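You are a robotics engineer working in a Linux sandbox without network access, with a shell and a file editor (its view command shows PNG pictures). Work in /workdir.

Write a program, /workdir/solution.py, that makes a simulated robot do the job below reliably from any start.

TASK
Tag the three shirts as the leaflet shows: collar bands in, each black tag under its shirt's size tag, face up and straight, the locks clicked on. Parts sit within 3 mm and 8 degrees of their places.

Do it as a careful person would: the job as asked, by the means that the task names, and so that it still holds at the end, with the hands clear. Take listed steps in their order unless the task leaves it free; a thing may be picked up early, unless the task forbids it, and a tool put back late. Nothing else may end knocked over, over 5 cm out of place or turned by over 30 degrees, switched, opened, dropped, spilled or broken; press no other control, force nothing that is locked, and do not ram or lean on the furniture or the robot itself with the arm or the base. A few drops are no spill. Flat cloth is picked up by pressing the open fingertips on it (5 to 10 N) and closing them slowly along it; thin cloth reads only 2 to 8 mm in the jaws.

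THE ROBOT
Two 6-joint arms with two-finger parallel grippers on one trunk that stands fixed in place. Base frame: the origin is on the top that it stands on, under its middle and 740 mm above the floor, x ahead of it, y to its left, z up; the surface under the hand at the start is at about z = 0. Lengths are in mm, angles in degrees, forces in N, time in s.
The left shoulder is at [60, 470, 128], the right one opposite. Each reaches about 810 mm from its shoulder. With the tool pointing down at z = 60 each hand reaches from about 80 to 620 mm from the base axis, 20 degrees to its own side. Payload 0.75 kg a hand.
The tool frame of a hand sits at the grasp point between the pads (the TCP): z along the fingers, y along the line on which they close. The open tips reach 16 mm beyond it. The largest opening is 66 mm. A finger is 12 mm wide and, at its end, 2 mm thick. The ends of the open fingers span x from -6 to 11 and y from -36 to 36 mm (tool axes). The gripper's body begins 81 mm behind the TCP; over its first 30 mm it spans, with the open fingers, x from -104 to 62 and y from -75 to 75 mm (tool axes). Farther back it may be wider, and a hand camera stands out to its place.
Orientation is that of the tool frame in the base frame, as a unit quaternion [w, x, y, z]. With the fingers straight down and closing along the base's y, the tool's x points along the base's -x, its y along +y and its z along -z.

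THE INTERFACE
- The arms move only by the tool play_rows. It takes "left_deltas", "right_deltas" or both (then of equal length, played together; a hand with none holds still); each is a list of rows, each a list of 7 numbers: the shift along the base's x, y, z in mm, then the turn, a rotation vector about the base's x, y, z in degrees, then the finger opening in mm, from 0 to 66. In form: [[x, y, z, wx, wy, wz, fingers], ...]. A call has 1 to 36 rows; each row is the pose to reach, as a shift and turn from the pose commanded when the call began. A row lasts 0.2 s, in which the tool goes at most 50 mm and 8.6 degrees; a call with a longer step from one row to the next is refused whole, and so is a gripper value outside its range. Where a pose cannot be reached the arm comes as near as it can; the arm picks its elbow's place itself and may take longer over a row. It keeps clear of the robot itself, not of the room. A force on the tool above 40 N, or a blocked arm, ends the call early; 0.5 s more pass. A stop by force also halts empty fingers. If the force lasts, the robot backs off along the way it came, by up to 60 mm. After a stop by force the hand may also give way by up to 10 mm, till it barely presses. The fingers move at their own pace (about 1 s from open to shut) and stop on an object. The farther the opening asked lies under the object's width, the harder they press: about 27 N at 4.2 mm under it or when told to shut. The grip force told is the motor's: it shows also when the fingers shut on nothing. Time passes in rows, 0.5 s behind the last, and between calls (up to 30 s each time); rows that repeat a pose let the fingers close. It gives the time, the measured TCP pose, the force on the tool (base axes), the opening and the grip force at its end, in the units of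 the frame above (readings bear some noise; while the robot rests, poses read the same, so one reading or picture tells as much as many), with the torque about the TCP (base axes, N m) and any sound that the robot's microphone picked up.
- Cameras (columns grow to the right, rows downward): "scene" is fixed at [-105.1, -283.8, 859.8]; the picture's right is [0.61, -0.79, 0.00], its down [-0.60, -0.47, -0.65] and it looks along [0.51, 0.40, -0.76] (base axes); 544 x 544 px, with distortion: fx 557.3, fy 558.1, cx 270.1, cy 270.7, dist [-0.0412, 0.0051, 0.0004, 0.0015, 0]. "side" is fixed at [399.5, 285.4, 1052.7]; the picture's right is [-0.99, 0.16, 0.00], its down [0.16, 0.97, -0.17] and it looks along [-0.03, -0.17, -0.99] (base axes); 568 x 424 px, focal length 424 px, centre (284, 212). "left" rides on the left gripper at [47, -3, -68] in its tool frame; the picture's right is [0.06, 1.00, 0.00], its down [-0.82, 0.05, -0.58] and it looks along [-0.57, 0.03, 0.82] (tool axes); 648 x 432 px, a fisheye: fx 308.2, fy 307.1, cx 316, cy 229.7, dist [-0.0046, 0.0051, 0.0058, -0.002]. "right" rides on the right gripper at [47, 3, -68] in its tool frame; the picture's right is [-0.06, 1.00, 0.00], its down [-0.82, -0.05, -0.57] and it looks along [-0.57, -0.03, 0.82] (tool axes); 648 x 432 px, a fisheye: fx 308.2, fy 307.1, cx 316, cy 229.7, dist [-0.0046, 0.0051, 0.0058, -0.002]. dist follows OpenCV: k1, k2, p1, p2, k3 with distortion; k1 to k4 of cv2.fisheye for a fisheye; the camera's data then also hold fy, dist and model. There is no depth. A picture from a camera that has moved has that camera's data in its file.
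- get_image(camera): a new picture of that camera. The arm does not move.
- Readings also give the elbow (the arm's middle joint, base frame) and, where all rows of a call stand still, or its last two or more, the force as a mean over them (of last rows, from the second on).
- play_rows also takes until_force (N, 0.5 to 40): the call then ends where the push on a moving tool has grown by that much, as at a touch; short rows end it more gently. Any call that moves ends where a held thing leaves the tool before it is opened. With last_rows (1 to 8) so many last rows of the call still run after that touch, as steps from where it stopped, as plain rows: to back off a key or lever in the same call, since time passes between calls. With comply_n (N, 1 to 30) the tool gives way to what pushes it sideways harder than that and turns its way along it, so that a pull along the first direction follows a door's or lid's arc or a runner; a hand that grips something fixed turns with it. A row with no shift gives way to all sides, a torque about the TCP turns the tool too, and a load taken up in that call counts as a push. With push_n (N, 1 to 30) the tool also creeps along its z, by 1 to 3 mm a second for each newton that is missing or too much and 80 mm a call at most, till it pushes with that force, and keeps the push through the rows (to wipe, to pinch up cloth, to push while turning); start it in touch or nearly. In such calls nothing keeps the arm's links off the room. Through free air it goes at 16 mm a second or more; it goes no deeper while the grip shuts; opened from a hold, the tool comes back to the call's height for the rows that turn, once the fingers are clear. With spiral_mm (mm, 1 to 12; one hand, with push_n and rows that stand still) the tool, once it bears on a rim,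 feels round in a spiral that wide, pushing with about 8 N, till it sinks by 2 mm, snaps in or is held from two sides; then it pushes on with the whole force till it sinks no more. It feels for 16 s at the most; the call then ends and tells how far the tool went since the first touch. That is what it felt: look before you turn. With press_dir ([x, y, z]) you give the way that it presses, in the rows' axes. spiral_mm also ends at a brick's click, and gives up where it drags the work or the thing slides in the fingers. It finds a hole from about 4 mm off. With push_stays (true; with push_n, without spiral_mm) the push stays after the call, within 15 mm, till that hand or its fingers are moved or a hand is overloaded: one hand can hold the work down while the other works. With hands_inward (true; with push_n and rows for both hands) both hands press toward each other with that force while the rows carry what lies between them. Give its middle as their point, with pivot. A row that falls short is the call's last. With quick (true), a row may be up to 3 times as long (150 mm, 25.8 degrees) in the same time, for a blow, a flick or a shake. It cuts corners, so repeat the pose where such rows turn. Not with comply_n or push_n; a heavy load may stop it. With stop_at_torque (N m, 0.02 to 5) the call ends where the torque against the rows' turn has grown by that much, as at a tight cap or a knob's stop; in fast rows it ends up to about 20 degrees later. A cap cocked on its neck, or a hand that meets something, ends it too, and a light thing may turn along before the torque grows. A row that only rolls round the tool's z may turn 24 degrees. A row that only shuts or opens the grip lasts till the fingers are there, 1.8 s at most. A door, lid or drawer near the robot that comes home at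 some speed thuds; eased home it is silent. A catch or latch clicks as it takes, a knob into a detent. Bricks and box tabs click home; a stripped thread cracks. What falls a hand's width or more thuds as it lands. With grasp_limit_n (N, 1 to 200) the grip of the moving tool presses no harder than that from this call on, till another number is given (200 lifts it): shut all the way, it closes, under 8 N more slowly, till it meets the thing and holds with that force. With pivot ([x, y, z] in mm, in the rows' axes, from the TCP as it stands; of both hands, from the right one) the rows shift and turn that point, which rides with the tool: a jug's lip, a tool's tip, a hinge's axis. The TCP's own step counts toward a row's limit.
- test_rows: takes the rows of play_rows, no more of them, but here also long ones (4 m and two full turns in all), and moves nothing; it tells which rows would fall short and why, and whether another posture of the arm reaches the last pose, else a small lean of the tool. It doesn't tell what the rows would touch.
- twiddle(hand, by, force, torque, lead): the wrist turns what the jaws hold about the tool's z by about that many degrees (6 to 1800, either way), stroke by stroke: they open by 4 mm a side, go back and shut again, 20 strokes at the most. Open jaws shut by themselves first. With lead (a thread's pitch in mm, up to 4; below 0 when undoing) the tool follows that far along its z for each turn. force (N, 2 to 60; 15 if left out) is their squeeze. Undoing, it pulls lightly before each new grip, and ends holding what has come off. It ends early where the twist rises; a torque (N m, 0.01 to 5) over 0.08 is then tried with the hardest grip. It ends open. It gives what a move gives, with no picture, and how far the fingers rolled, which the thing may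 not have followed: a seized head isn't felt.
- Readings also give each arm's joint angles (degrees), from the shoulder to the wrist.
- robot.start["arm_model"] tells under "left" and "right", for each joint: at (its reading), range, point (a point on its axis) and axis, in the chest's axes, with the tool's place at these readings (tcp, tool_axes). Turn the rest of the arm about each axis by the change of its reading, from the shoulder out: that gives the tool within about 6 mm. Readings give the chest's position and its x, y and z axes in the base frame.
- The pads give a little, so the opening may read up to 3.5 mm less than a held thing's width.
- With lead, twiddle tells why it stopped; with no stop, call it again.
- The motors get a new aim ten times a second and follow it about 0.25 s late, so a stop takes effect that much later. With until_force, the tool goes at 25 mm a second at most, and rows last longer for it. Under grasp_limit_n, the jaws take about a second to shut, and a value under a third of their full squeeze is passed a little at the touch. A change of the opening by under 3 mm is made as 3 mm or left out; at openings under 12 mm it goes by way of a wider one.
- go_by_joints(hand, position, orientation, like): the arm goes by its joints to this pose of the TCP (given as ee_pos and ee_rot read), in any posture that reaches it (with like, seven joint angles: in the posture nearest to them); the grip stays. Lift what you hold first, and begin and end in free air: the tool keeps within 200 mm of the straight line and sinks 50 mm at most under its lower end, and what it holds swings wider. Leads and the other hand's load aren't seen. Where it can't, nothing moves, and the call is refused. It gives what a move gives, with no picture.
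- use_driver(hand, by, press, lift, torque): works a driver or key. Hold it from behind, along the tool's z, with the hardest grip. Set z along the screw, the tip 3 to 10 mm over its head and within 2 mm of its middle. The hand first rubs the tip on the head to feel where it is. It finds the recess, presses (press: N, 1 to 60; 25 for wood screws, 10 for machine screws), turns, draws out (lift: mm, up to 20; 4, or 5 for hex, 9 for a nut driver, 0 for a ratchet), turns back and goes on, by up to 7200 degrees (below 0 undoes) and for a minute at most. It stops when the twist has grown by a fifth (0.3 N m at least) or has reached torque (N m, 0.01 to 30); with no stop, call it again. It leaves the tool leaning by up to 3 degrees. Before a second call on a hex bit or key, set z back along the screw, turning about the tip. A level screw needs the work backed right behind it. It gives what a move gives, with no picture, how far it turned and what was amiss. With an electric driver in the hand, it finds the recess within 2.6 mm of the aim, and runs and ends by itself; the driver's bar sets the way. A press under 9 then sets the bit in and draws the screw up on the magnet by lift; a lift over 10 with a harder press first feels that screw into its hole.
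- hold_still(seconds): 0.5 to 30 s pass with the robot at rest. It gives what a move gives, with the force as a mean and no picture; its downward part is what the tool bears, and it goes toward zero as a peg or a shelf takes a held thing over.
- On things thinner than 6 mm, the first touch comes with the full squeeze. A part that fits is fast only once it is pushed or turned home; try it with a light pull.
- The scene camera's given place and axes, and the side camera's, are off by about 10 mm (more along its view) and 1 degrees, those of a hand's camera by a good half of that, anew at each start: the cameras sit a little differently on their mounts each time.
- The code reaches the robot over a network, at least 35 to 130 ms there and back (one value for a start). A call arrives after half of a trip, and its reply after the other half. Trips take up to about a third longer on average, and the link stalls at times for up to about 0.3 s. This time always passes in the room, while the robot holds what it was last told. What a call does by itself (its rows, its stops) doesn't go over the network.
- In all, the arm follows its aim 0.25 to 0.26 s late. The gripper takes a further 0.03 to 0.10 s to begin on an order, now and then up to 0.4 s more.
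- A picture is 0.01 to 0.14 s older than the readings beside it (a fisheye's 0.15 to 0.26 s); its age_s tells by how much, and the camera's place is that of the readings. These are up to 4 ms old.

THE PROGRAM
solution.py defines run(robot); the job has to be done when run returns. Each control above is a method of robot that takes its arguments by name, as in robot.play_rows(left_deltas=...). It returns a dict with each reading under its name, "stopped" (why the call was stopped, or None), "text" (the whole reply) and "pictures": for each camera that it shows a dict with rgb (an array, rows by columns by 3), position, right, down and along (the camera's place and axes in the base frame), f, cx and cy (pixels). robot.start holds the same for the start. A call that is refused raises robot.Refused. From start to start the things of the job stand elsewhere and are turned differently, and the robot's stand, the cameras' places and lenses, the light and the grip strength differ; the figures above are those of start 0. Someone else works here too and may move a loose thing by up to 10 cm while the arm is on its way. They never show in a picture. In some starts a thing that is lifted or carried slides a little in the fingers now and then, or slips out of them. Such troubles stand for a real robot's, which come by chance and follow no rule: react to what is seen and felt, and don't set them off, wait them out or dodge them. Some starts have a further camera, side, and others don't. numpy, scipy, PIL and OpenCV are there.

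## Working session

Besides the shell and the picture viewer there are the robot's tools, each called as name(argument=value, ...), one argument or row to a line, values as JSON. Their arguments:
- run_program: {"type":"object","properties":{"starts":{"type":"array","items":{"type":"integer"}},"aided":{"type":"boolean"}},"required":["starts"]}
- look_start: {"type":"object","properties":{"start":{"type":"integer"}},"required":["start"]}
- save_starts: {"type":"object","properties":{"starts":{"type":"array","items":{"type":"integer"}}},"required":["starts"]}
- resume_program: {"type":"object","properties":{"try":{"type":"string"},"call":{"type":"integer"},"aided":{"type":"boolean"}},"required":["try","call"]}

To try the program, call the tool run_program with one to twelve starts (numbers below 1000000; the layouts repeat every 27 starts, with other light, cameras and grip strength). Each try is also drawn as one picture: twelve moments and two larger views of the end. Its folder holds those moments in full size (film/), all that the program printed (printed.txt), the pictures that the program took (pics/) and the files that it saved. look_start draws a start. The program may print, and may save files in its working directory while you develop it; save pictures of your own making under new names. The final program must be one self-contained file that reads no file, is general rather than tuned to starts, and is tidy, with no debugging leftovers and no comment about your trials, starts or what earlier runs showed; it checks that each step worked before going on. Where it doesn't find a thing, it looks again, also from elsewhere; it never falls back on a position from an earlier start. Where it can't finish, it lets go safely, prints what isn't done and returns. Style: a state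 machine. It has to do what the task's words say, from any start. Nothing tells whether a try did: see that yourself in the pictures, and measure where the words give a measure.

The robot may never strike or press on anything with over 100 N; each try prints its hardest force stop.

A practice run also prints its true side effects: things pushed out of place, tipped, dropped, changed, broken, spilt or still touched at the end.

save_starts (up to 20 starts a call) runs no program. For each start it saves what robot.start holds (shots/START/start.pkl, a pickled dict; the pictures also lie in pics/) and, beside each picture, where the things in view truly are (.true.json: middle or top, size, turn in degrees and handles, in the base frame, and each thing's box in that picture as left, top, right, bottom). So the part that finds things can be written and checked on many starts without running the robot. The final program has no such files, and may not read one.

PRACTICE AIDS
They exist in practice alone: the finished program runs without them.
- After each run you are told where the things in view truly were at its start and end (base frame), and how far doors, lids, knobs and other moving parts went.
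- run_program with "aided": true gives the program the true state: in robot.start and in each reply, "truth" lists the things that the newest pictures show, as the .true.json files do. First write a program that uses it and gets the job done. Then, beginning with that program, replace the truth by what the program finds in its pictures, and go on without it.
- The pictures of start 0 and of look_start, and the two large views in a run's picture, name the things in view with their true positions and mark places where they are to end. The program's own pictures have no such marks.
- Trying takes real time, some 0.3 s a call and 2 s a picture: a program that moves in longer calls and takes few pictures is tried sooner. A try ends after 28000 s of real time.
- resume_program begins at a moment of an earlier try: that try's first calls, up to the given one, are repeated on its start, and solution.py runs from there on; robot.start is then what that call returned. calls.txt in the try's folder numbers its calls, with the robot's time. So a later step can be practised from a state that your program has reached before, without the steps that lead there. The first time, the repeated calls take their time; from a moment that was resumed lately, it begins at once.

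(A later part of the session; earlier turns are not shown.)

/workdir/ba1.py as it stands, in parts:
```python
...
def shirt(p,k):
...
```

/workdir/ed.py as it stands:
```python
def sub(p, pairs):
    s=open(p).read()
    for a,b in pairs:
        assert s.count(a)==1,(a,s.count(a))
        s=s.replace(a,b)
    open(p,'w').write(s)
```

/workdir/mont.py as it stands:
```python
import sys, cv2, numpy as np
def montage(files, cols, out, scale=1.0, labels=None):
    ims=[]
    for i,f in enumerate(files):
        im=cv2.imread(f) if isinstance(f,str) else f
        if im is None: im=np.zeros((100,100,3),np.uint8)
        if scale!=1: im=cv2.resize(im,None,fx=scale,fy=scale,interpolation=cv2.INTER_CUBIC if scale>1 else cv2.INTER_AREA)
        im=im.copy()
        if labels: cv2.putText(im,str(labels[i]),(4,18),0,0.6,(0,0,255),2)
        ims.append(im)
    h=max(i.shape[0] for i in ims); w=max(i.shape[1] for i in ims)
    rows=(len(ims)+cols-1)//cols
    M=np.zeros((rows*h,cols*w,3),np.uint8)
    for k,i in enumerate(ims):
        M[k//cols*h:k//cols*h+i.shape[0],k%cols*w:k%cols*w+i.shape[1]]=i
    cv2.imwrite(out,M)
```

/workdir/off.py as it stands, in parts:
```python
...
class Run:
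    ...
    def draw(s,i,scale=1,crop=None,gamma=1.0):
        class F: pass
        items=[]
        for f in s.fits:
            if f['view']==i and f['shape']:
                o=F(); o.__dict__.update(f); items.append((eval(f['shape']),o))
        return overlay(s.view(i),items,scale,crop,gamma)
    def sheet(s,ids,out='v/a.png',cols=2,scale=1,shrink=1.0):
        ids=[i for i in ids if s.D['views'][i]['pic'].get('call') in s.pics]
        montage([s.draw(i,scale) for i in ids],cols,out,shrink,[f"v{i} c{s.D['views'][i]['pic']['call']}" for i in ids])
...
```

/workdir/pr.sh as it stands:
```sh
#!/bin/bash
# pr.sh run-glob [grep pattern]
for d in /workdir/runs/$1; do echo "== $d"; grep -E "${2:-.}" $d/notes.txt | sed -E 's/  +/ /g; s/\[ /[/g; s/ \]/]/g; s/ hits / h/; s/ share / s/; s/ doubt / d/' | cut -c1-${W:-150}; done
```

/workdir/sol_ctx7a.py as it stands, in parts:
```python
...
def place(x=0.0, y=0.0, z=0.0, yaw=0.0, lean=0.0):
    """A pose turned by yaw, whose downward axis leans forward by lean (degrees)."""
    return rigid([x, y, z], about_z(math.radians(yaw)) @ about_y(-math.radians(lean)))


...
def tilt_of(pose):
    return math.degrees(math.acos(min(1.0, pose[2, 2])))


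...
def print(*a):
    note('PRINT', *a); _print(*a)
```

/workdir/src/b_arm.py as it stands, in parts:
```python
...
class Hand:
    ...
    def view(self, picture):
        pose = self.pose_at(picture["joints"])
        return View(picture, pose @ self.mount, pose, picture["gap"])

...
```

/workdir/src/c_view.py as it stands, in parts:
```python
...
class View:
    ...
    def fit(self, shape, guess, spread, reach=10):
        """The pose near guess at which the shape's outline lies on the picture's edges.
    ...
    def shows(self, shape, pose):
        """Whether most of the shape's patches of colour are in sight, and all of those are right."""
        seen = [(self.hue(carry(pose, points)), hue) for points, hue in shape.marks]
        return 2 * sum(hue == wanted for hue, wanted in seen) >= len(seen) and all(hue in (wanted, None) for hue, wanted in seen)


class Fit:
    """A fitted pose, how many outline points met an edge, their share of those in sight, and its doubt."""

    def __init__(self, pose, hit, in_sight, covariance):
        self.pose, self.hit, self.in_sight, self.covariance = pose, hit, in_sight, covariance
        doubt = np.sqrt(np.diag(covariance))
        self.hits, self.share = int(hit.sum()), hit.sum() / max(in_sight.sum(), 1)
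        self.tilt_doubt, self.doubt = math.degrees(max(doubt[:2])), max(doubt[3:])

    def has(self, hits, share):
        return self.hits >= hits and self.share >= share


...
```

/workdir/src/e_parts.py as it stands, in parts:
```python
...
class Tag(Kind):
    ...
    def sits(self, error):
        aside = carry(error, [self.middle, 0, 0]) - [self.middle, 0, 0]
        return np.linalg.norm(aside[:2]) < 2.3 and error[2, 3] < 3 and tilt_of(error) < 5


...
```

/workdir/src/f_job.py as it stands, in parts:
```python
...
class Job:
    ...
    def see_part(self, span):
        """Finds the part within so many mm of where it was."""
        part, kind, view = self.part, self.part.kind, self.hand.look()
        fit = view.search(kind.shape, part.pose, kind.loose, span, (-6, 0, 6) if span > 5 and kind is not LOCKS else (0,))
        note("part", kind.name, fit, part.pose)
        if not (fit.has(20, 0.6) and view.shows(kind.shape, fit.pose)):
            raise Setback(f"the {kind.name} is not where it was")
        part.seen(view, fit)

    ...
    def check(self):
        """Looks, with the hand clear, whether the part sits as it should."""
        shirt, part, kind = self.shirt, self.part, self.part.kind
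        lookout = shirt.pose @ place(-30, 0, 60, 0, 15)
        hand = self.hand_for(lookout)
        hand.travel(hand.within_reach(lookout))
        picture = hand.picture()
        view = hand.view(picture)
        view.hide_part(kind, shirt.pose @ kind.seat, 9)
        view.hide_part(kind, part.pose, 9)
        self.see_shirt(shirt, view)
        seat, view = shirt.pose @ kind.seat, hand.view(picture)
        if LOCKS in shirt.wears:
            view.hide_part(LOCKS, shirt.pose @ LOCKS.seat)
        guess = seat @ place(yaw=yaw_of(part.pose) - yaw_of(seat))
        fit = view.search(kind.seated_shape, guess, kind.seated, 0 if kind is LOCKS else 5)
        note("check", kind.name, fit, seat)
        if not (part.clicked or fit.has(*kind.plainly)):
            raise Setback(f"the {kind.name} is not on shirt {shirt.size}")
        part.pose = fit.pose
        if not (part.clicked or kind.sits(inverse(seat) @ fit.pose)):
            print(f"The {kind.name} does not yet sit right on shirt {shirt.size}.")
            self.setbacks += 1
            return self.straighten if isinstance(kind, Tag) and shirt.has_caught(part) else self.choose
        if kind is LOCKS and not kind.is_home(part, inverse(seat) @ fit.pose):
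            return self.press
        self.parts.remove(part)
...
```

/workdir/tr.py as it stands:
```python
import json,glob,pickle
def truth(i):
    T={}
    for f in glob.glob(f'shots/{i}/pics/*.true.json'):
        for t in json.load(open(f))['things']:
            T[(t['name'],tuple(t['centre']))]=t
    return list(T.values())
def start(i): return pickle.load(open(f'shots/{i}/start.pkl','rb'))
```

```bash
cd /workdir && W=140 ./pr.sh '041_start119' 'black|PRINT|hole' | sed -n '2,22p'; ID=$(grep "check black" runs/041_start119/notes.txt | head -1 | awk '{print substr($2,2)}'); F=$(grep "found black" runs/041_start119/notes.txt | head -1 | awk '{print substr($2,2)}'); echo $ID $F; python3 - <<E
from off import *
R=Run('041_start119')
R.sheet([$ID,$F-1],'v/a.png',2,1,1.0)
E
sed -n 1,60p off.py
```

```text
c30 v25 spot black tag h79 s0.96 d0.62/0.61 [512.3 291.4 14.5 1.6 0.4 0.1]
c30 v25 spot black tag h63 s0.77 d1.04/0.62 [514.9 -41.7 18.7 2.1 -2.1 -0.1]
c30 v25 spot black tag h58 s0.71 d0.72/0.86 [512.5 127.6 15.4 2. -0.4 -0.1]
c126 v53 choose black tag left grip [-37. 0. -6. -0. -16. 0.] turn -0 -> 6 [0. 0. 3. -0.] final True
c128 v54 part black tag h64 s0.98 d0.63/0.79 [1.8 0.3 0. 0.2 0.2 0.]
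c130 v55 part black tag h63 s0.95 d0.51/0.49 [-0.4 0.1 0.4 0.1 -0.2 0.]
c133 v55 gap 54.7 black tag 0.0
c135 v56 held black tag h57 s0.98 d0.41/0.43 [-1.2 0.1 -0.4 0.1 0.5 -0.1]
c137 v57 held black tag h47 s0.82 d0.44/0.49 [-0.3 -0. 0.2 -0.2 -0.4 -0.]
c139 v58 held black tag h52 s0.91 d0.45/0.51 [-0.1 -0.1 0.2 0.1 -0.1 -0.5]
c143 v59 held black tag h49 s0.86 d0.42/0.47 [0.3 -0. -0. -0.1 -0. 0.2]
c143 v59 hole [0.2 -0.9 11.6 -0.1 0.2 0.3]
c148 v61 check black tag h43 s0.72 d0.66/0.99 [0.1 -0.1 -0.5 -0.2 2.8 0.7] []
c148 v61 PRINT Setback: the black tag is not on shirt 6
c150 v63 found black tag h66 s0.80 d0.38/1.29 [320.1 289.3 25. -0.5 0.4 0.4]
c152 v65 check black tag h42 s0.70 d0.69/0.95 [0.3 -0.1 -0.8 -0.4 3.1 1.3] []
c152 v65 PRINT Setback: the black tag is not on shirt 6
c154 v67 found black tag h61 s0.74 d0.41/1.47 [320.9 290. 25.7 -1.3 4.1 1.]
c156 v69 check black tag h44 s0.75 d0.64/1.13 [-0.2 -0.1 -0.5 0.2 0.7 0.3] []
c156 v69 PRINT Setback: the black tag is not on shirt 6
c158 v71 found black tag h71 s0.87 d0.38/1.28 [320.7 288.8 25.2 -0.9 -0.4 0.8]
61 63
import glob,pickle,sys,time
import numpy as np, cv2
from mont import montage
import tr
for f in sorted(glob.glob('/workdir/src/*.py')): exec(compile(open(f).read(),f,'exec'))
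np.set_printoptions(precision=2,suppress=True,linewidth=170)
def old_log(path):
    L=pickle.load(open(path,'rb'))
    return L[0]['r'],[e for e in L if e['kind']=='pic']
def old_tool(e): return rigid(e['p'],nearest_rotation(e['R']))
def bgr(view): return cv2.cvtColor(np.clip(view.image,0,255).astype(np.uint8),cv2.COLOR_RGB2BGR)
def overlay(view,items,scale=2,crop=None,gamma=1.0):
    im=bgr(view)
    if gamma!=1: im=(255*(im/255.)**gamma).astype(np.uint8)
    im=cv2.resize(im,None,fx=scale,fy=scale,interpolation=cv2.INTER_CUBIC)
    for shape,fit in items:
        pose=getattr(fit,'pose',fit)
        pts=shape.outline(inverse(pose)@view.pose,2.5)[0] if hasattr(shape,'outline') else np.asarray(shape,float)
        px=view.project(carry(pose,pts))
        for k,p in enumerate(px):
            c=(0,0,255)
            if hasattr(fit,'hit') and len(fit.hit)==len(px): c=(0,255,0) if fit.hit[k] else ((0,0,255) if fit.in_sight[k] else (255,128,0))
            q=(p+0.5)*scale-0.5
            cv2.circle(im,(int(q[0]*16),int(q[1]*16)),16,c,-1,cv2.LINE_AA,4)
    if crop is not None:
        c=(view.project(np.asarray(crop[0],float))+0.5)*scale
        im=cv2.getRectSubPix(im,crop[1],(float(c[0]),float(c[1])))
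    return cv2.rotate(im,cv2.ROTATE_180)
def show(p): return np.r_[p[:3,3],yaw_of(p),np.degrees(p[0,2]),np.degrees(p[1,2])]
import os,json
class Run:
    def __init__(s,name):
        if not os.path.isdir(name): name=sorted(glob.glob(f'/workdir/runs/{name}'))[-1]
        s.dir=name; s.D=pickle.load(open(name+'/log.pkl','rb')); s.pics={}
        fs=sorted([f for f in glob.glob(name+'/pics/*.png') if not os.path.basename(f).startswith('000_')],key=lambda f:int(os.path.basename(f).split('_')[0]))
        calls=[i+1 for i,c in enumerate(s.D['calls']) if c[0]=='get_image']
        s.pics=dict(zip(calls[::-1],fs[::-1])) if len(fs)>=len(calls) else dict(zip(calls,fs))
        s.fits=s.D['fits']
    def view(s,i,hidden=True):
        v=s.D['views'][i]; pic=dict(v['pic'])
        pic['rgb']=cv2.cvtColor(cv2.imread(s.pics[pic['call']]),cv2.COLOR_BGR2RGB)
        V=View(pic,v['pose'],v['hand'],v['gap']); V.call=pic['call']; V.gap=v['gap']
        if hidden:
            for pts,rim in v['hidden']: V.hide(pts,rim)
        return V
    def draw(s,i,scale=1,crop=None,gamma=1.0):
        class F: pass
        items=[]
        for f in s.fits:
            if f['view']==i and f['shape']:
                o=F(); o.__dict__.update(f); items.append((eval(f['shape']),o))
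        return overlay(s.view(i),items,scale,crop,gamma)
    def sheet(s,ids,out='v/a.png',cols=2,scale=1,shrink=1.0):
        ids=[i for i in ids if s.D['views'][i]['pic'].get('call') in s.pics]
        montage([s.draw(i,scale) for i in ids],cols,out,shrink,[f"v{i} c{s.D['views'][i]['pic']['call']}" for i in ids])
def joint_log(R,side):
    S=R.D['start']; tool=rigid(S[side+'_ee_pos'],from_quaternion(S[side+'_ee_rot'])); aim=tool.copy(); out=[]
    for i,(n,kw,r) in enumerate(R.D['calls']):
        if n=='play_rows' and side+'_deltas' in kw:
            rows=np.array(kw[side+'_deltas']); 
```

View /workdir/v/a.png

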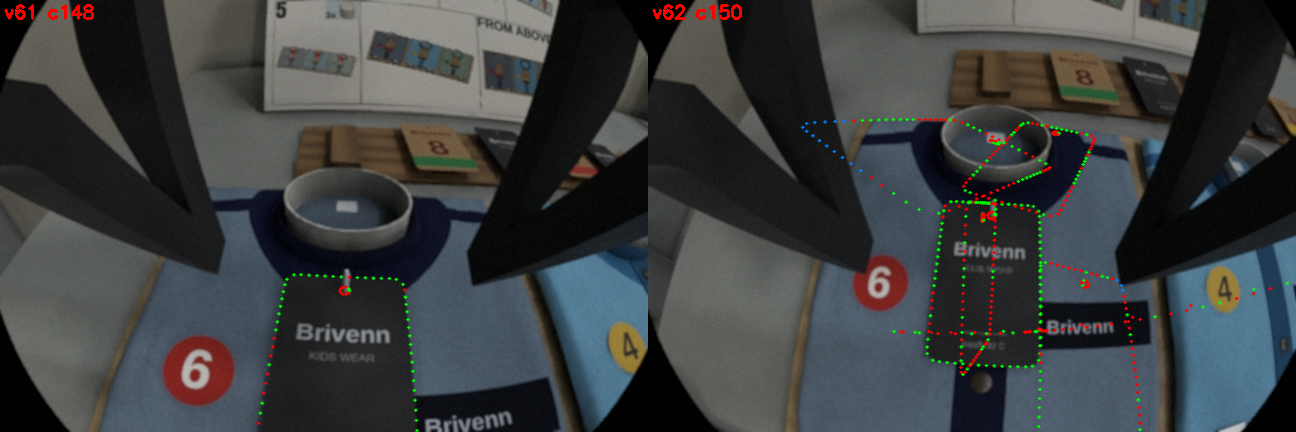

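```bash
cd /workdir && cat > marg.py <<'E'
import glob,re,sys,collections,numpy as np
S=collections.defaultdict(list)
for d in sorted(sum((glob.glob('/workdir/runs/'+g) for g in sys.argv[1:]),[])):
    for l in open(d+'/notes.txt'):
        m=re.match(r'c\d+ v(\d+) (spot shirt|spot|shirt|part|held|check|found|fingers) (.*?) hits (\d+) share (\S+)',l)
        if m:
            k=m[3] if m[2] in('spot','part','held','check','found') else ''
            k=re.sub(r'size \d','size',k)
            S[m[2],k].append((int(m[4]),float(m[5]),d.split('/')[-1].replace('start','')+':'+m[1]))
for k,v in sorted(S.items()):
    if k[0]=='spot shirt': v=[x for x in v if x[1]>0.8 and x[0]>60]
    h=sorted(x[0] for x in v); s=sorted(v,key=lambda x:x[1])
    print(f'{k[0]} {k[1]}'.ljust(18),f'n{len(v)}'.ljust(6),'hits',h[:4],'med',h[len(h)//2],'share',[x[1] for x in s[:4]],'med',s[len(s)//2][1],s[0][2],min(v)[2])
E
python3 marg.py '03[23]*' '04*'
```

```text
check black tag    n66    hits [34, 42, 43, 43] med 58 share [0.44, 0.7, 0.72, 0.73] med 0.86 033_17:110 033_17:110
check collar band  n56    hits [82, 93, 95, 95] med 110 share [0.71, 0.8, 0.82, 0.82] med 0.95 041_119:53 041_119:53
check lock         n63    hits [24, 37, 37, 40] med 47 share [0.48, 0.74, 0.74, 0.8] med 0.94 033_17:155 033_17:155
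check size tag     n80    hits [58, 64, 79, 80] med 95 share [0.81, 0.83, 0.88, 0.89] med 0.96 041_103:92 041_125:140
fingers            n44    hits [87, 91, 91, 96] med 96 share [0.91, 0.95, 0.95, 1.0] med 1.0 041_128:0 041_128:0
found black tag    n15    hits [59, 60, 60, 61] med 66 share [0.72, 0.73, 0.73, 0.74] med 0.8 041_119:103 041_119:103
found collar band  n1     hits [131] med 131 share [0.96] med 0.96 041_103:28 041_103:28
found lock         n1     hits [48] med 48 share [0.96] med 0.96 041_114:109 041_114:109
found size tag     n1     hits [106] med 106 share [1.0] med 1.0 041_130:82 041_130:82
held black tag     n224   hits [47, 48, 49, 49] med 63 share [0.68, 0.71, 0.74, 0.74] med 0.9 041_103:78 041_119:57
held collar band   n267   hits [49, 50, 51, 51] med 74 share [0.75, 0.81, 0.83, 0.83] med 0.95 041_116:48 041_119:43
held lock          n225   hits [12, 13, 13, 14] med 18 share [0.67, 0.68, 0.7, 0.71] med 0.95 040_5:118 040_5:118
held size tag      n244   hits [59, 60, 65, 65] med 83 share [0.6, 0.61, 0.72, 0.73] med 0.89 041_103:89 041_103:89
part black tag     n124   hits [59, 60, 62, 62] med 78 share [0.72, 0.73, 0.76, 0.76] med 0.96 033_14:94 033_14:94
part collar band   n151   hits [11, 31, 83, 90] med 116 share [0.09, 0.25, 0.77, 0.8] med 0.94 033_20:60 033_20:60
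part lock          n159   hits [23, 24, 40, 42] med 46 share [0.46, 0.48, 0.8, 0.84] med 0.92 041_114:107 041_114:107
part size tag      n142   hits [91, 93, 94, 95] med 104 share [0.88, 0.89, 0.9, 0.91] med 0.99 033_14:125 040_14:82
shirt              n916   hits [45, 46, 47, 48] med 79 share [0.81, 0.81, 0.82, 0.83] med 0.98 033_17:154 040_14:77
spot black tag     n57    hits [54, 54, 56, 57] med 80 share [0.71, 0.72, 0.73, 0.77] med 0.98 041_119:25 040_5:25
spot collar band   n58    hits [75, 76, 110, 111] med 124 share [0.81, 0.82, 0.83, 0.84] med 0.92 041_119:25 033_15:41
spot lock          n67    hits [40, 40, 41, 41] med 45 share [0.8, 0.8, 0.82, 0.82] med 0.9 033_16:19 033_16:19
spot size tag      n57    hits [73, 79, 84, 84] med 106 share [0.97, 0.98, 0.98, 0.98] med 1.0 033_14:32 033_16:46
spot shirt         n215   hits [75, 91, 95, 98] med 166 share [0.95, 0.96, 0.96, 0.96] med 1.0 032_10:8 041_130:82
```

```bash
cd /workdir && python3 - <<'E'
from off import *
ims=[];names=[]
for run,v in (('041_start103',89),('041_start103',78),('041_start119',57),('033_start14',94)):
    R=Run(run); ims.append(R.draw(v,1,gamma=0.7)); names.append(f'{run} {v}')
montage(ims,2,'v/a.png',1.0,names)
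E
W=130 ./pr.sh 041_start103 'held|hole' | grep -E " v(7[6-9]|8[6-9]|90) "
```

```text
c182 v76 held black tag h59 s0.84 d0.38/0.39 [-0.5 0.1 0.2 0.1 0.2 0.]
c184 v77 held black tag h52 s0.74 d0.36/0.47 [0.1 0.1 0.1 0.1 -0.2 -0.]
c187 v78 held black tag h48 s0.68 d0.40/0.50 [0.8 -0.5 0.4 -0.2 -0.5 -1.5]
c187 v78 hole [0.5 -0.7 13.1 -0.1 -0.5 -1.5]
c219 v87 held size 8 tag h84 s0.86 d0.25/0.46 [0.6 -0.4 1.3 -0.4 -0.4 0.2]
c221 v88 held size 8 tag h60 s0.61 d0.30/0.78 [0.2 -0.2 1.9 -0.7 -2.3 1.1]
c223 v89 held size 8 tag h59 s0.60 d0.31/0.71 [0.1 0.2 -0.6 0.5 0.5 -1.2]
c226 v90 held size 8 tag h80 s0.82 d0.25/0.45 [-0.4 0.1 -1. 0.2 1.7 0.1]
c226 v90 hole [-0.3 -0.5 11.2 0.6 1.7 0.2]
```

View /workdir/v/a.png

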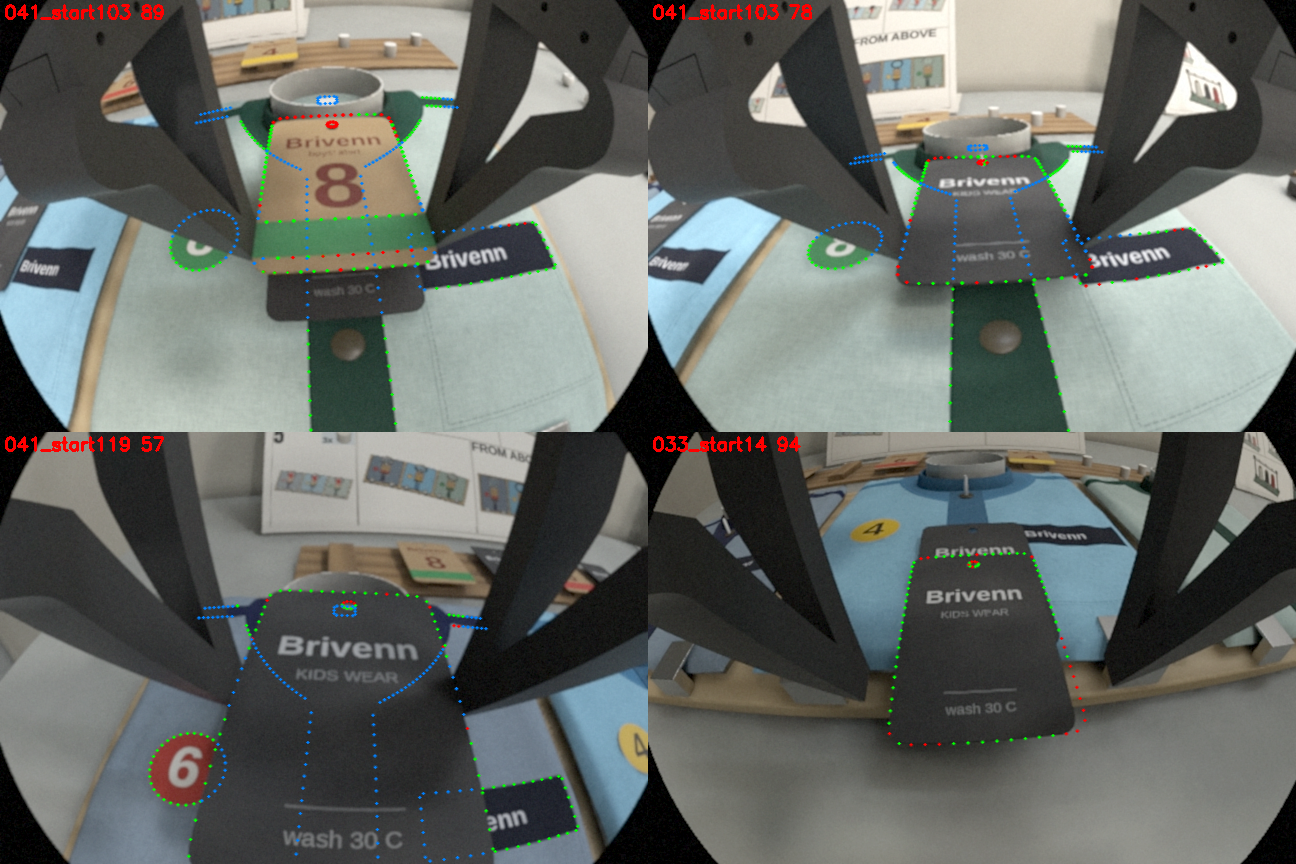

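```bash
cd /workdir && python3 - <<'E'
from ed import sub
sub('src/c_view.py', [
('''

class Fit:
''','''
    def confirms(self, shape, fit):
        """Whether a thing that is expected at this fit is there, by outline and colour."""
        return fit.has(20, 0.6) and self.shows(shape, fit.pose)


class Fit:
'''),
])
sub('src/e_parts.py', [
('and tilt_of(error) < 5\n','and tilt_of(error) < 6\n'),
])
sub('src/f_job.py', [
('''        if not (fit.has(20, 0.6) and view.shows(kind.shape, fit.pose)):
''','''        if not view.confirms(kind.shape, fit):
'''),
('''        lookout = shirt.pose @ place(-30, 0, 60, 0, 15)
''','''        lookout = shirt.pose @ place(-45, (0, 18, -18)[self.setbacks % 3], 60, 0, 6)
'''),
('''        if not (part.clicked or fit.has(*kind.plainly)):
''','''        if not (part.clicked or view.confirms(kind.seated_shape, fit)):
'''),
])
E
./mk.sh; python3 -c "print([(s,s%27) for s in (119,146,137,139,141,142,144,145)])"
```

```text
[(119, 11), (146, 11), (137, 2), (139, 4), (141, 6), (142, 7), (144, 9), (145, 10)]
```

run_program(
  starts=[119,137,139,142,144,145,147,148],
)

```text
start 119: the program ran to its end; ended at 930 s after 453 calls; force stops 0; side effects: none; picture: runs/042_start119/film.png
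truly, at the start (base frame, mm): shirt board middle [290.0, 74.0, 20.0], turned -91.0 degrees; collar band middle [197.0, 474.0, 10.0], turned -109.0 degrees; black hang tag middle [486.0, 286.0, 14.0], turned -88.0 degrees; size six tag middle [495.0, 40.0, 14.0], turned -88.0 degrees; collar band middle [327.0, 496.0, 10.0], turned -94.0 degrees; black hang tag middle [490.0, 122.0, 14.0], turned -88.0 degrees; size four tag middle [501.0, -123.0, 14.0], turned -88.0 degrees; collar band middle [450.0, 467.0, 10.0], turned -83.0 degrees; black hang tag middle [495.0, -42.0, 14.0], turned -88.0 degrees; size eight tag middle [488.0, 204.0, 14.0], turned -88.0 degrees; tag lock middle [520.0, -203.0, 12.0], turned 92.0 degrees; tag lock middle [486.0, -246.0, 12.0], turned 92.0 degrees; tag lock middle [523.0, -287.0, 12.0], turned 92.0 degrees; guide bar middle [345.0, -660.0, 21.0], turned -90.0 degrees; white string cone middle [460.0, -748.0, 58.0], turned 90.0 degrees; red string cone middle [460.0, -660.0, 58.0], turned 90.0 degrees
truly, at the end (base frame, mm): shirt board middle [290.0, 74.0, 20.0], turned -91.0 degrees; collar band middle [368.0, -142.0, 32.0], turned -92.0 degrees; black hang tag middle [292.0, 288.0, 25.0], turned -91.0 degrees; size six tag middle [299.0, 287.0, 25.0], turned -91.0 degrees; collar band middle [377.0, 285.0, 32.0], turned -91.0 degrees; black hang tag middle [289.0, 75.0, 25.0], turned -91.0 degrees; size four tag middle [297.0, 74.0, 25.0], turned -91.0 degrees; collar band middle [373.0, 72.0, 32.0], turned -93.0 degrees; black hang tag middle [286.0, -140.0, 25.0], turned -91.0 degrees; size eight tag middle [289.0, -140.0, 25.0], turned -91.0 degrees; tag lock middle [327.0, 73.0, 35.0], turned 132.0 degrees; tag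 lock middle [323.0, -140.0, 35.0], turned 92.0 degrees; tag lock middle [330.0, 286.0, 35.0], turned 91.0 degrees; thumb nut middle [310.0, -425.0, 7.0], turned 90.0 degrees; eyelet middle [370.0, -425.0, 8.0], turned 90.0 degrees; thumb nut middle [250.0, -425.0, 7.0], turned 90.0 degrees
Setback: no lock is in sight and in reach
Shirt 6 is tagged.
Shirt 4 is tagged.
Shirt 8 is tagged.

start 137: the program ran to its end; ended at 910 s after 449 calls; force stops 0; side effects: none; picture: runs/042_start137/film.png
truly, at the start (base frame, mm): shirt board middle [260.0, 54.0, 20.0], turned -95.0 degrees; collar band middle [199.0, 451.0, 10.0], turned -114.0 degrees; black hang tag middle [477.0, 342.0, 14.0], turned -89.0 degrees; size six tag middle [483.0, 96.0, 14.0], turned -89.0 degrees; collar band middle [318.0, 504.0, 10.0], turned -78.0 degrees; black hang tag middle [480.0, 178.0, 14.0], turned -89.0 degrees; size four tag middle [487.0, -68.0, 14.0], turned -89.0 degrees; collar band middle [408.0, 443.0, 10.0], turned -85.0 degrees; black hang tag middle [482.0, 14.0, 14.0], turned -89.0 degrees; size eight tag middle [478.0, 260.0, 14.0], turned -89.0 degrees; tag lock middle [506.0, -147.0, 12.0], turned 91.0 degrees; tag lock middle [470.0, -190.0, 12.0], turned 91.0 degrees; tag lock middle [507.0, -231.0, 12.0], turned 91.0 degrees; tag rack middle [484.0, 62.0, 7.0], turned -89.0 degrees; tagging leaflet middle [674.0, 30.0, 133.0], turned -94.0 degrees; eyelet middle [370.0, -425.0, 8.0], turned 90.0 degrees
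truly, at the end (base frame, mm): shirt board middle [260.0, 55.0, 20.0], turned -95.0 degrees; collar band middle [323.0, -165.0, 32.0], turned -96.0 degrees; black hang tag middle [279.0, 267.0, 25.0], turned -95.0 degrees; size six tag middle [285.0, 267.0, 25.0], turned -95.0 degrees; collar band middle [363.0, 260.0, 32.0], turned -95.0 degrees; black hang tag middle [260.0, 54.0, 25.0], turned -95.0 degrees; size four tag middle [267.0, 55.0, 25.0], turned -95.0 degrees; collar band middle [343.0, 47.0, 32.0], turned -100.0 degrees; black hang tag middle [241.0, -156.0, 25.0], turned -95.0 degrees; size eight tag middle [244.0, -157.0, 25.0], turned -96.0 degrees; tag lock middle [317.0, 263.0, 35.0], turned 102.0 degrees; tag lock middle [297.0, 51.0, 35.0], turned 107.0 degrees; tag lock middle [278.0, -161.0, 35.0], turned 87.0 degrees; thumb nut middle [310.0, -425.0, 7.0], turned 90.0 degrees; eyelet middle [370.0, -425.0, 8.0], turned 90.0 degrees; thumb nut middle [250.0, -425.0, 7.0], turned 90.0 degrees
Setback: the collar band is not where it was
Setback: the left arm was stopped: stopped in row 6 (left hand): the held thing left the tool; the commanded pose is now the measured one
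Shirt 6 is tagged.
Shirt 4 is tagged.
Shirt 8 is tagged.

start 139: the program ran to its end; ended at 766 s after 388 calls; force stops 0; side effects: none; picture: runs/042_start139/film.png
truly, at the start (base frame, mm): shirt board middle [291.0, 43.0, 20.0], turned -93.0 degrees; collar band middle [197.0, 456.0, 10.0], turned -117.0 degrees; black hang tag middle [499.0, 336.0, 14.0], turned -90.0 degrees; size six tag middle [500.0, 90.0, 14.0], turned -90.0 degrees; collar band middle [292.0, 471.0, 10.0], turned -105.0 degrees; black hang tag middle [499.0, 172.0, 14.0], turned -90.0 degrees; size four tag middle [502.0, -74.0, 14.0], turned -90.0 degrees; collar band middle [396.0, 432.0, 10.0], turned -113.0 degrees; black hang tag middle [498.0, 8.0, 14.0], turned -90.0 degrees; size eight tag middle [499.0, 254.0, 14.0], turned -90.0 degrees; tag lock middle [519.0, -154.0, 12.0], turned 90.0 degrees; tag lock middle [483.0, -196.0, 12.0], turned 90.0 degrees; tag lock middle [519.0, -238.0, 12.0], turned 90.0 degrees; thumb nut middle [310.0, -425.0, 7.0], turned 90.0 degrees; eyelet middle [370.0, -425.0, 8.0], turned 90.0 degrees; thumb nut middle [250.0, -425.0, 7.0], turned 90.0 degrees
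truly, at the end (base frame, mm): shirt board middle [291.0, 43.0, 20.0], turned -93.0 degrees; collar band middle [374.0, 37.0, 32.0], turned -94.0 degrees; black hang tag middle [302.0, 256.0, 25.0], turned -93.0 degrees; size six tag middle [309.0, 254.0, 25.0], turned -93.0 degrees; collar band middle [386.0, 251.0, 32.0], turned -93.0 degrees; black hang tag middle [290.0, 43.0, 25.0], turned -93.0 degrees; size four tag middle [299.0, 43.0, 25.0], turned -93.0 degrees; collar band middle [363.0, -174.0, 32.0], turned -93.0 degrees; black hang tag middle [279.0, -170.0, 25.0], turned -94.0 degrees; size eight tag middle [283.0, -170.0, 25.0], turned -93.0 degrees; tag lock middle [340.0, 253.0, 35.0], turned 85.0 degrees; tag lock middle [328.0, 41.0, 35.0], turned 87.0 degrees; tag lock middle [317.0, -172.0, 35.0], turned 85.0 degrees; thumb nut middle [310.0, -425.0, 7.0], turned 90.0 degrees; thumb nut middle [250.0, -425.0, 7.0], turned 90.0 degrees; eyelet middle [370.0, -425.0, 8.0], turned 90.0 degrees
Shirt 6 is tagged.
Shirt 4 is tagged.
Shirt 8 is tagged.

start 142: the program ran to its end; ended at 815 s after 410 calls; force stops 0; side effects: none; picture: runs/042_start142/film.png
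truly, at the start (base frame, mm): shirt board middle [267.0, 82.0, 20.0], turned -95.0 degrees; collar band middle [230.0, 497.0, 10.0], turned -106.0 degrees; black hang tag middle [488.0, 364.0, 14.0], turned -89.0 degrees; size six tag middle [492.0, 118.0, 14.0], turned -89.0 degrees; collar band middle [310.0, 468.0, 10.0], turned -94.0 degrees; black hang tag middle [489.0, 200.0, 14.0], turned -89.0 degrees; size four tag middle [495.0, -46.0, 14.0], turned -89.0 degrees; collar band middle [417.0, 478.0, 10.0], turned -63.0 degrees; black hang tag middle [491.0, 36.0, 14.0], turned -89.0 degrees; size eight tag middle [488.0, 282.0, 14.0], turned -89.0 degrees; tag lock middle [513.0, -126.0, 12.0], turned 91.0 degrees; tag lock middle [478.0, -168.0, 12.0], turned 91.0 degrees; tag lock middle [514.0, -210.0, 12.0], turned 91.0 degrees; tag rack middle [493.0, 84.0, 7.0], turned -89.0 degrees; thumb nut middle [250.0, -425.0, 7.0], turned 90.0 degrees; thumb nut middle [310.0, -425.0, 7.0], turned 90.0 degrees
truly, at the end (base frame, mm): shirt board middle [267.0, 82.0, 20.0], turned -95.0 degrees; collar band middle [349.0, 74.0, 32.0], turned -96.0 degrees; black hang tag middle [284.0, 295.0, 25.0], turned -95.0 degrees; size six tag middle [290.0, 294.0, 25.0], turned -95.0 degrees; collar band middle [368.0, 287.0, 32.0], turned -95.0 degrees; black hang tag middle [267.0, 82.0, 25.0], turned -95.0 degrees; size four tag middle [274.0, 82.0, 25.0], turned -95.0 degrees; collar band middle [331.0, -139.0, 32.0], turned -95.0 degrees; black hang tag middle [248.0, -130.0, 25.0], turned -95.0 degrees; size eight tag middle [252.0, -131.0, 25.0], turned -95.0 degrees; tag lock middle [322.0, 291.0, 35.0], turned 106.0 degrees; tag lock middle [304.0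, 79.0, 35.0], turned 146.0 degrees; tag lock middle [285.0, -134.0, 35.0], turned 83.0 degrees; thumb nut middle [310.0, -425.0, 7.0], turned 90.0 degrees; thumb nut middle [250.0, -425.0, 7.0], turned 90.0 degrees; eyelet middle [370.0, -425.0, 8.0], turned 90.0 degrees
Setback: the collar band is not where it was
Shirt 6 is tagged.
Shirt 4 is tagged.
Shirt 8 is tagged.

start 144: the program ran to its end; ended at 831 s after 416 calls; force stops 0; side effects: none; picture: runs/042_start144/film.png
truly, at the start (base frame, mm): shirt board middle [265.0, 51.0, 20.0], turned -88.0 degrees; collar band middle [196.0, 497.0, 10.0], turned -90.0 degrees; black hang tag middle [487.0, 374.0, 14.0], turned -90.0 degrees; size six tag middle [490.0, 128.0, 14.0], turned -90.0 degrees; collar band middle [293.0, 480.0, 10.0], turned -99.0 degrees; black hang tag middle [488.0, 210.0, 14.0], turned -90.0 degrees; size four tag middle [493.0, -36.0, 14.0], turned -90.0 degrees; collar band middle [374.0, 439.0, 10.0], turned -93.0 degrees; black hang tag middle [489.0, 46.0, 14.0], turned -90.0 degrees; size eight tag middle [487.0, 292.0, 14.0], turned -90.0 degrees; tag lock middle [511.0, -116.0, 12.0], turned 90.0 degrees; tag lock middle [475.0, -158.0, 12.0], turned 90.0 degrees; tag lock middle [511.0, -200.0, 12.0], turned 90.0 degrees; tag rack middle [492.0, 94.0, 7.0], turned -90.0 degrees; tagging leaflet middle [674.0, 41.0, 133.0], turned -92.0 degrees; eyelet middle [370.0, -425.0, 8.0], turned 90.0 degrees
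truly, at the end (base frame, mm): shirt board middle [265.0, 50.0, 20.0], turned -88.0 degrees; collar band middle [340.0, 265.0, 32.0], turned -88.0 degrees; black hang tag middle [257.0, 263.0, 25.0], turned -88.0 degrees; size six tag middle [263.0, 264.0, 25.0], turned -88.0 degrees; collar band middle [347.0, 52.0, 32.0], turned -88.0 degrees; black hang tag middle [264.0, 51.0, 25.0], turned -88.0 degrees; size four tag middle [273.0, 50.0, 25.0], turned -88.0 degrees; collar band middle [355.0, -160.0, 32.0], turned -88.0 degrees; black hang tag middle [271.0, -163.0, 25.0], turned -89.0 degrees; size eight tag middle [276.0, -162.0, 25.0], turned -88.0 degrees; tag lock middle [295.0, 264.0, 35.0], turned 94.0 degrees; tag lock middle [302.0, 52.0, 35.0], turned 93.0 degrees; tag lock middle [309.0, -161.0, 35.0], turned 94.0 degrees; thumb nut middle [310.0, -425.0, 7.0], turned 90.0 degrees; thumb nut middle [250.0, -425.0, 7.0], turned 90.0 degrees; eyelet middle [370.0, -425.0, 8.0], turned 90.0 degrees
Shirt 6 is tagged.
Shirt 4 is tagged.
Shirt 8 is tagged.

start 145: the program ran to its end; ended at 806 s after 394 calls; force stops 0; side effects: none; picture: runs/042_start145/film.png
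truly, at the start (base frame, mm): shirt board middle [259.0, 51.0, 20.0], turned -86.0 degrees; collar band middle [205.0, 444.0, 10.0], turned -105.0 degrees; black hang tag middle [473.0, 354.0, 14.0], turned -89.0 degrees; size six tag middle [480.0, 109.0, 14.0], turned -89.0 degrees; collar band middle [325.0, 471.0, 10.0], turned -98.0 degrees; black hang tag middle [476.0, 191.0, 14.0], turned -89.0 degrees; size four tag middle [486.0, -55.0, 14.0], turned -89.0 degrees; collar band middle [465.0, 467.0, 10.0], turned -81.0 degrees; black hang tag middle [480.0, 27.0, 14.0], turned -89.0 degrees; size eight tag middle [475.0, 273.0, 14.0], turned -89.0 degrees; tag lock middle [505.0, -135.0, 12.0], turned 91.0 degrees; tag lock middle [469.0, -178.0, 12.0], turned 91.0 degrees; tag lock middle [506.0, -219.0, 12.0], turned 91.0 degrees; tag rack middle [482.0, 75.0, 7.0], turned -89.0 degrees; tagging leaflet middle [682.0, 136.0, 133.0], turned -88.0 degrees; eyelet middle [370.0, -425.0, 8.0], turned 90.0 degrees
truly, at the end (base frame, mm): shirt board middle [258.0, 51.0, 20.0], turned -86.0 degrees; collar band middle [355.0, -155.0, 32.0], turned -87.0 degrees; black hang tag middle [243.0, 264.0, 25.0], turned -87.0 degrees; size six tag middle [250.0, 265.0, 25.0], turned -88.0 degrees; collar band middle [327.0, 269.0, 32.0], turned -87.0 degrees; black hang tag middle [258.0, 51.0, 25.0], turned -86.0 degrees; size four tag middle [267.0, 53.0, 25.0], turned -87.0 degrees; collar band middle [342.0, 57.0, 32.0], turned -86.0 degrees; black hang tag middle [271.0, -161.0, 25.0], turned -86.0 degrees; size eight tag middle [276.0, -161.0, 25.0], turned -86.0 degrees; tag lock middle [281.0, 266.0, 35.0], turned 96.0 degrees; tag lock middle [295.0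, 54.0, 35.0], turned 95.0 degrees; tag lock middle [309.0, -159.0, 35.0], turned 96.0 degrees; thumb nut middle [310.0, -425.0, 7.0], turned 90.0 degrees; thumb nut middle [250.0, -425.0, 7.0], turned 90.0 degrees; eyelet middle [370.0, -425.0, 8.0], turned 90.0 degrees
Shirt 6 is tagged.
Shirt 4 is tagged.
Shirt 8 is tagged.

start 147: the program ran to its end; ended at 866 s after 458 calls; force stops 0; side effects: none; picture: runs/042_start147/film.png
truly, at the start (base frame, mm): shirt board middle [307.0, 54.0, 20.0], turned -89.0 degrees; collar band middle [196.0, 462.0, 10.0], turned -67.0 degrees; black hang tag middle [503.0, 469.0, 14.0], turned -89.0 degrees; size six tag middle [509.0, 224.0, 14.0], turned -89.0 degrees; collar band middle [317.0, 500.0, 10.0], turned -106.0 degrees; black hang tag middle [506.0, 306.0, 14.0], turned -89.0 degrees; size four tag middle [514.0, 60.0, 14.0], turned -89.0 degrees; collar band middle [399.0, 477.0, 10.0], turned -89.0 degrees; black hang tag middle [508.0, 142.0, 14.0], turned -89.0 degrees; size eight tag middle [504.0, 388.0, 14.0], turned -89.0 degrees; tag lock middle [532.0, -20.0, 12.0], turned 91.0 degrees; tag lock middle [497.0, -63.0, 12.0], turned 91.0 degrees; tag lock middle [534.0, -104.0, 12.0], turned 91.0 degrees; tag rack middle [511.0, 190.0, 7.0], turned -89.0 degrees; tagging leaflet middle [678.0, 45.0, 133.0], turned -89.0 degrees; eyelet middle [370.0, -425.0, 8.0], turned 90.0 degrees
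truly, at the end (base frame, mm): shirt board middle [307.0, 53.0, 20.0], turned -89.0 degrees; collar band middle [393.0, -157.0, 32.0], turned -89.0 degrees; black hang tag middle [303.0, 265.0, 25.0], turned -89.0 degrees; size six tag middle [309.0, 267.0, 25.0], turned -89.0 degrees; collar band middle [387.0, 267.0, 32.0], turned -90.0 degrees; black hang tag middle [308.0, 52.0, 25.0], turned -88.0 degrees; size four tag middle [314.0, 54.0, 25.0], turned -89.0 degrees; collar band middle [390.0, 54.0, 32.0], turned -90.0 degrees; black hang tag middle [309.0, -160.0, 25.0], turned -89.0 degrees; size eight tag middle [313.0, -160.0, 25.0], turned -90.0 degrees; tag lock middle [341.0, 267.0, 35.0], turned 70.0 degrees; tag lock middle [344.0, 54.0, 35.0], turned 113.0 degrees; tag lock middle [347.0, -159.0, 35.0], turned 90.0 degrees; thumb nut middle [310.0, -425.0, 7.0], turned 90.0 degrees; thumb nut middle [250.0, -425.0, 7.0], turned 90.0 degrees; eyelet middle [370.0, -425.0, 8.0], turned 90.0 degrees
Shirt 6 is tagged.
Shirt 4 is tagged.
Shirt 8 is tagged.

start 148: the program ran to its end; ended at 720 s after 373 calls; force stops 0; side effects: none; picture: runs/042_start148/film.png
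truly, at the start (base frame, mm): shirt board middle [281.0, 172.0, 20.0], turned -95.0 degrees; collar band middle [137.0, 586.0, 10.0], turned -95.0 degrees; black hang tag middle [499.0, 450.0, 14.0], turned -90.0 degrees; size six tag middle [501.0, 204.0, 14.0], turned -90.0 degrees; collar band middle [225.0, 584.0, 10.0], turned -102.0 degrees; black hang tag middle [499.0, 286.0, 14.0], turned -90.0 degrees; size four tag middle [503.0, 40.0, 14.0], turned -90.0 degrees; collar band middle [429.0, 578.0, 10.0], turned -55.0 degrees; black hang tag middle [499.0, 122.0, 14.0], turned -90.0 degrees; size eight tag middle [499.0, 368.0, 14.0], turned -90.0 degrees; tag lock middle [520.0, -40.0, 12.0], turned 90.0 degrees; tag lock middle [484.0, -82.0, 12.0], turned 90.0 degrees; tag lock middle [520.0, -124.0, 12.0], turned 90.0 degrees; tag rack middle [502.0, 170.0, 7.0], turned -90.0 degrees; eyelet middle [370.0, -325.0, 8.0], turned 90.0 degrees; tagging leaflet middle [666.0, 218.0, 133.0], turned -91.0 degrees
truly, at the end (base frame, mm): shirt board middle [281.0, 172.0, 20.0], turned -95.0 degrees; collar band middle [343.0, -48.0, 32.0], turned -95.0 degrees; black hang tag middle [300.0, 384.0, 25.0], turned -95.0 degrees; size six tag middle [305.0, 384.0, 25.0], turned -95.0 degrees; collar band middle [364.0, 165.0, 32.0], turned -97.0 degrees; black hang tag middle [280.0, 173.0, 25.0], turned -95.0 degrees; size four tag middle [288.0, 171.0, 25.0], turned -95.0 degrees; collar band middle [384.0, 377.0, 32.0], turned -97.0 degrees; black hang tag middle [262.0, -38.0, 25.0], turned -96.0 degrees; size eight tag middle [264.0, -39.0, 25.0], turned -95.0 degrees; tag lock middle [317.0, 169.0, 35.0], turned 62.0 degrees; tag lock middle [337.0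, 381.0, 35.0], turned 85.0 degrees; tag lock middle [297.0, -43.0, 35.0], turned 86.0 degrees; thumb nut middle [310.0, -325.0, 7.0], turned 90.0 degrees; thumb nut middle [250.0, -325.0, 7.0], turned 90.0 degrees; eyelet middle [370.0, -325.0, 8.0], turned 90.0 degrees
Shirt 6 is tagged.
Shirt 4 is tagged.
Shirt 8 is tagged.
```

```bash
cd /workdir && W=125 ./pr.sh 042_start119 'lock|PRINT' | grep -vE "held|part" | head -16; W=125 ./pr.sh 042_start147 'choose|unsettled|cap |hole' | cut -d' ' -f1,3- | awk '{k=$2" "$3" "$4; if ($2=="choose") printf "\n%s %s %s %s %s", $1,$3,$4,$5,$NF; else printf " | %s %s", $1,$2}' ; echo; W=125 ./pr.sh 042_start137 'band|PRINT' | grep -E "check|PRINT|found|choose" | head -14
```

```text
== /workdir/runs/042_start119
c30 v25 spot lock h47 s0.94 d1.95/0.95 [512. -200.5 18.7 -0. 0.1 -0.]
c30 v25 spot lock h45 s0.90 d1.88/0.95 [477.7 -244.1 18.6 -0. 0.1 -0.]
c301 v111 choose lock right grip [0. 0. -9. -0. -16. 0.] turn -0 -> 4 [0. 0. 20. 40.] final True
c309 v113 gap 12.3 lock 0.0
c341 v119 check lock h46 s0.92 d0.51/0.10 [0.1 -0.1 0.3 39.8 -0. -0.] []
c343 v121 choose lock right grip [0. 0. -9. -0. -16. 0.] turn -0 -> 8 [0. 0. 20. -0.] final True
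c351 v123 gap 12.0 lock 0.0
c373 v128 check lock h42 s0.84 d0.50/0.10 [0. -0. -0.3 0.1 -0. -0.] []
c389 v130 check lock h48 s0.96 d0.50/0.10 [0.1 -0.2 0.5 0.1 -0. 0.] []
c391 v132 PRINT Setback: no lock is in sight and in reach
c401 v142 spot lock h48 s0.96 d1.66/0.93 [516.5 -286.8 18.2 0. 0. 0.]
c401 v142 choose lock right grip [0. 0. -9. -0. -16. 0.] turn -0 -> 4 [-60. -58. 13. -0.] final False
c408 v144 gap 12.3 lock 0.0
c418 v146 choose lock left grip [0. 0. -9. -0. -16. 0.] turn -0 -> 6 [0. 0. 20. -0.] final True
c427 v148 gap 12.0 lock 0.0
 | == 
c43 collar band left False
c59 collar band left False
c79 collar band right True
c103 collar band left True
c127 collar band left True
c150 black tag left False
c168 black tag right True | c187 hole
c192 black tag left True | c210 hole
c215 black tag left True | c232 hole
c237 size 8 tag False
c254 size 8 tag True | c273 hole
c278 size 6 tag True | c294 hole
c299 size 4 tag True | c316 hole
c321 lock right grip False
c340 lock left grip True | c361 unsettled | c362 cap
c397 lock right grip True | c413 cap
c427 lock right grip True | c444 cap
c32 v25 choose collar band left grip [0. 32. -6. -0. 10. 0.] turn -0 -> 4 [-60. -55. 19. -0.] final False
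c52 v29 choose collar band right grip [0. 32. -6. -0. -10. 0.] turn -0 -> 8 [46. 0. 20. -0.] final True
c79 v37 check collar band h108 s0.93 d0.47/1.65 [-0.2 0.2 0.6 -0. -0.3 0.1] []
c79 v37 choose collar band left grip [0. 32. -6. -0. -10. 0.] turn -0 -> 4 [46. 0. 20. -0.] final True
c84 v39 PRINT Setback: the collar band is not where it was
c91 v43 found collar band h115 s0.99 d0.46/1.08 [312.8 424.7 20.3 3.3 -0.4 -0.5]
c91 v43 choose collar band left grip [0. 32. -6. -0. -10. 0.] turn -0 -> 4 [46. 0. 20. -0.] final True
c114 v51 check collar band h109 s0.94 d0.56/1.68 [0.7 -0.4 0.2 -2.1 -0.1 0.] []
c114 v51 choose collar band left grip [0. 32. -6. -0. -10. 0.] turn -0 -> 6 [46. 0. 20. -0.] final True
c137 v59 check collar band h96 s0.83 d0.58/1.67 [0.9 0.6 0.8 0.4 -0.6 0.4] []
c216 v87 PRINT Setback: the left arm was stopped: stopped in row 6 (left hand): the held thing left the tool; the commanded p
c449 v153 PRINT Shirt 6 is tagged.
c449 v153 PRINT Shirt 4 is tagged.
c449 v153 PRINT Shirt 8 is tagged.
```

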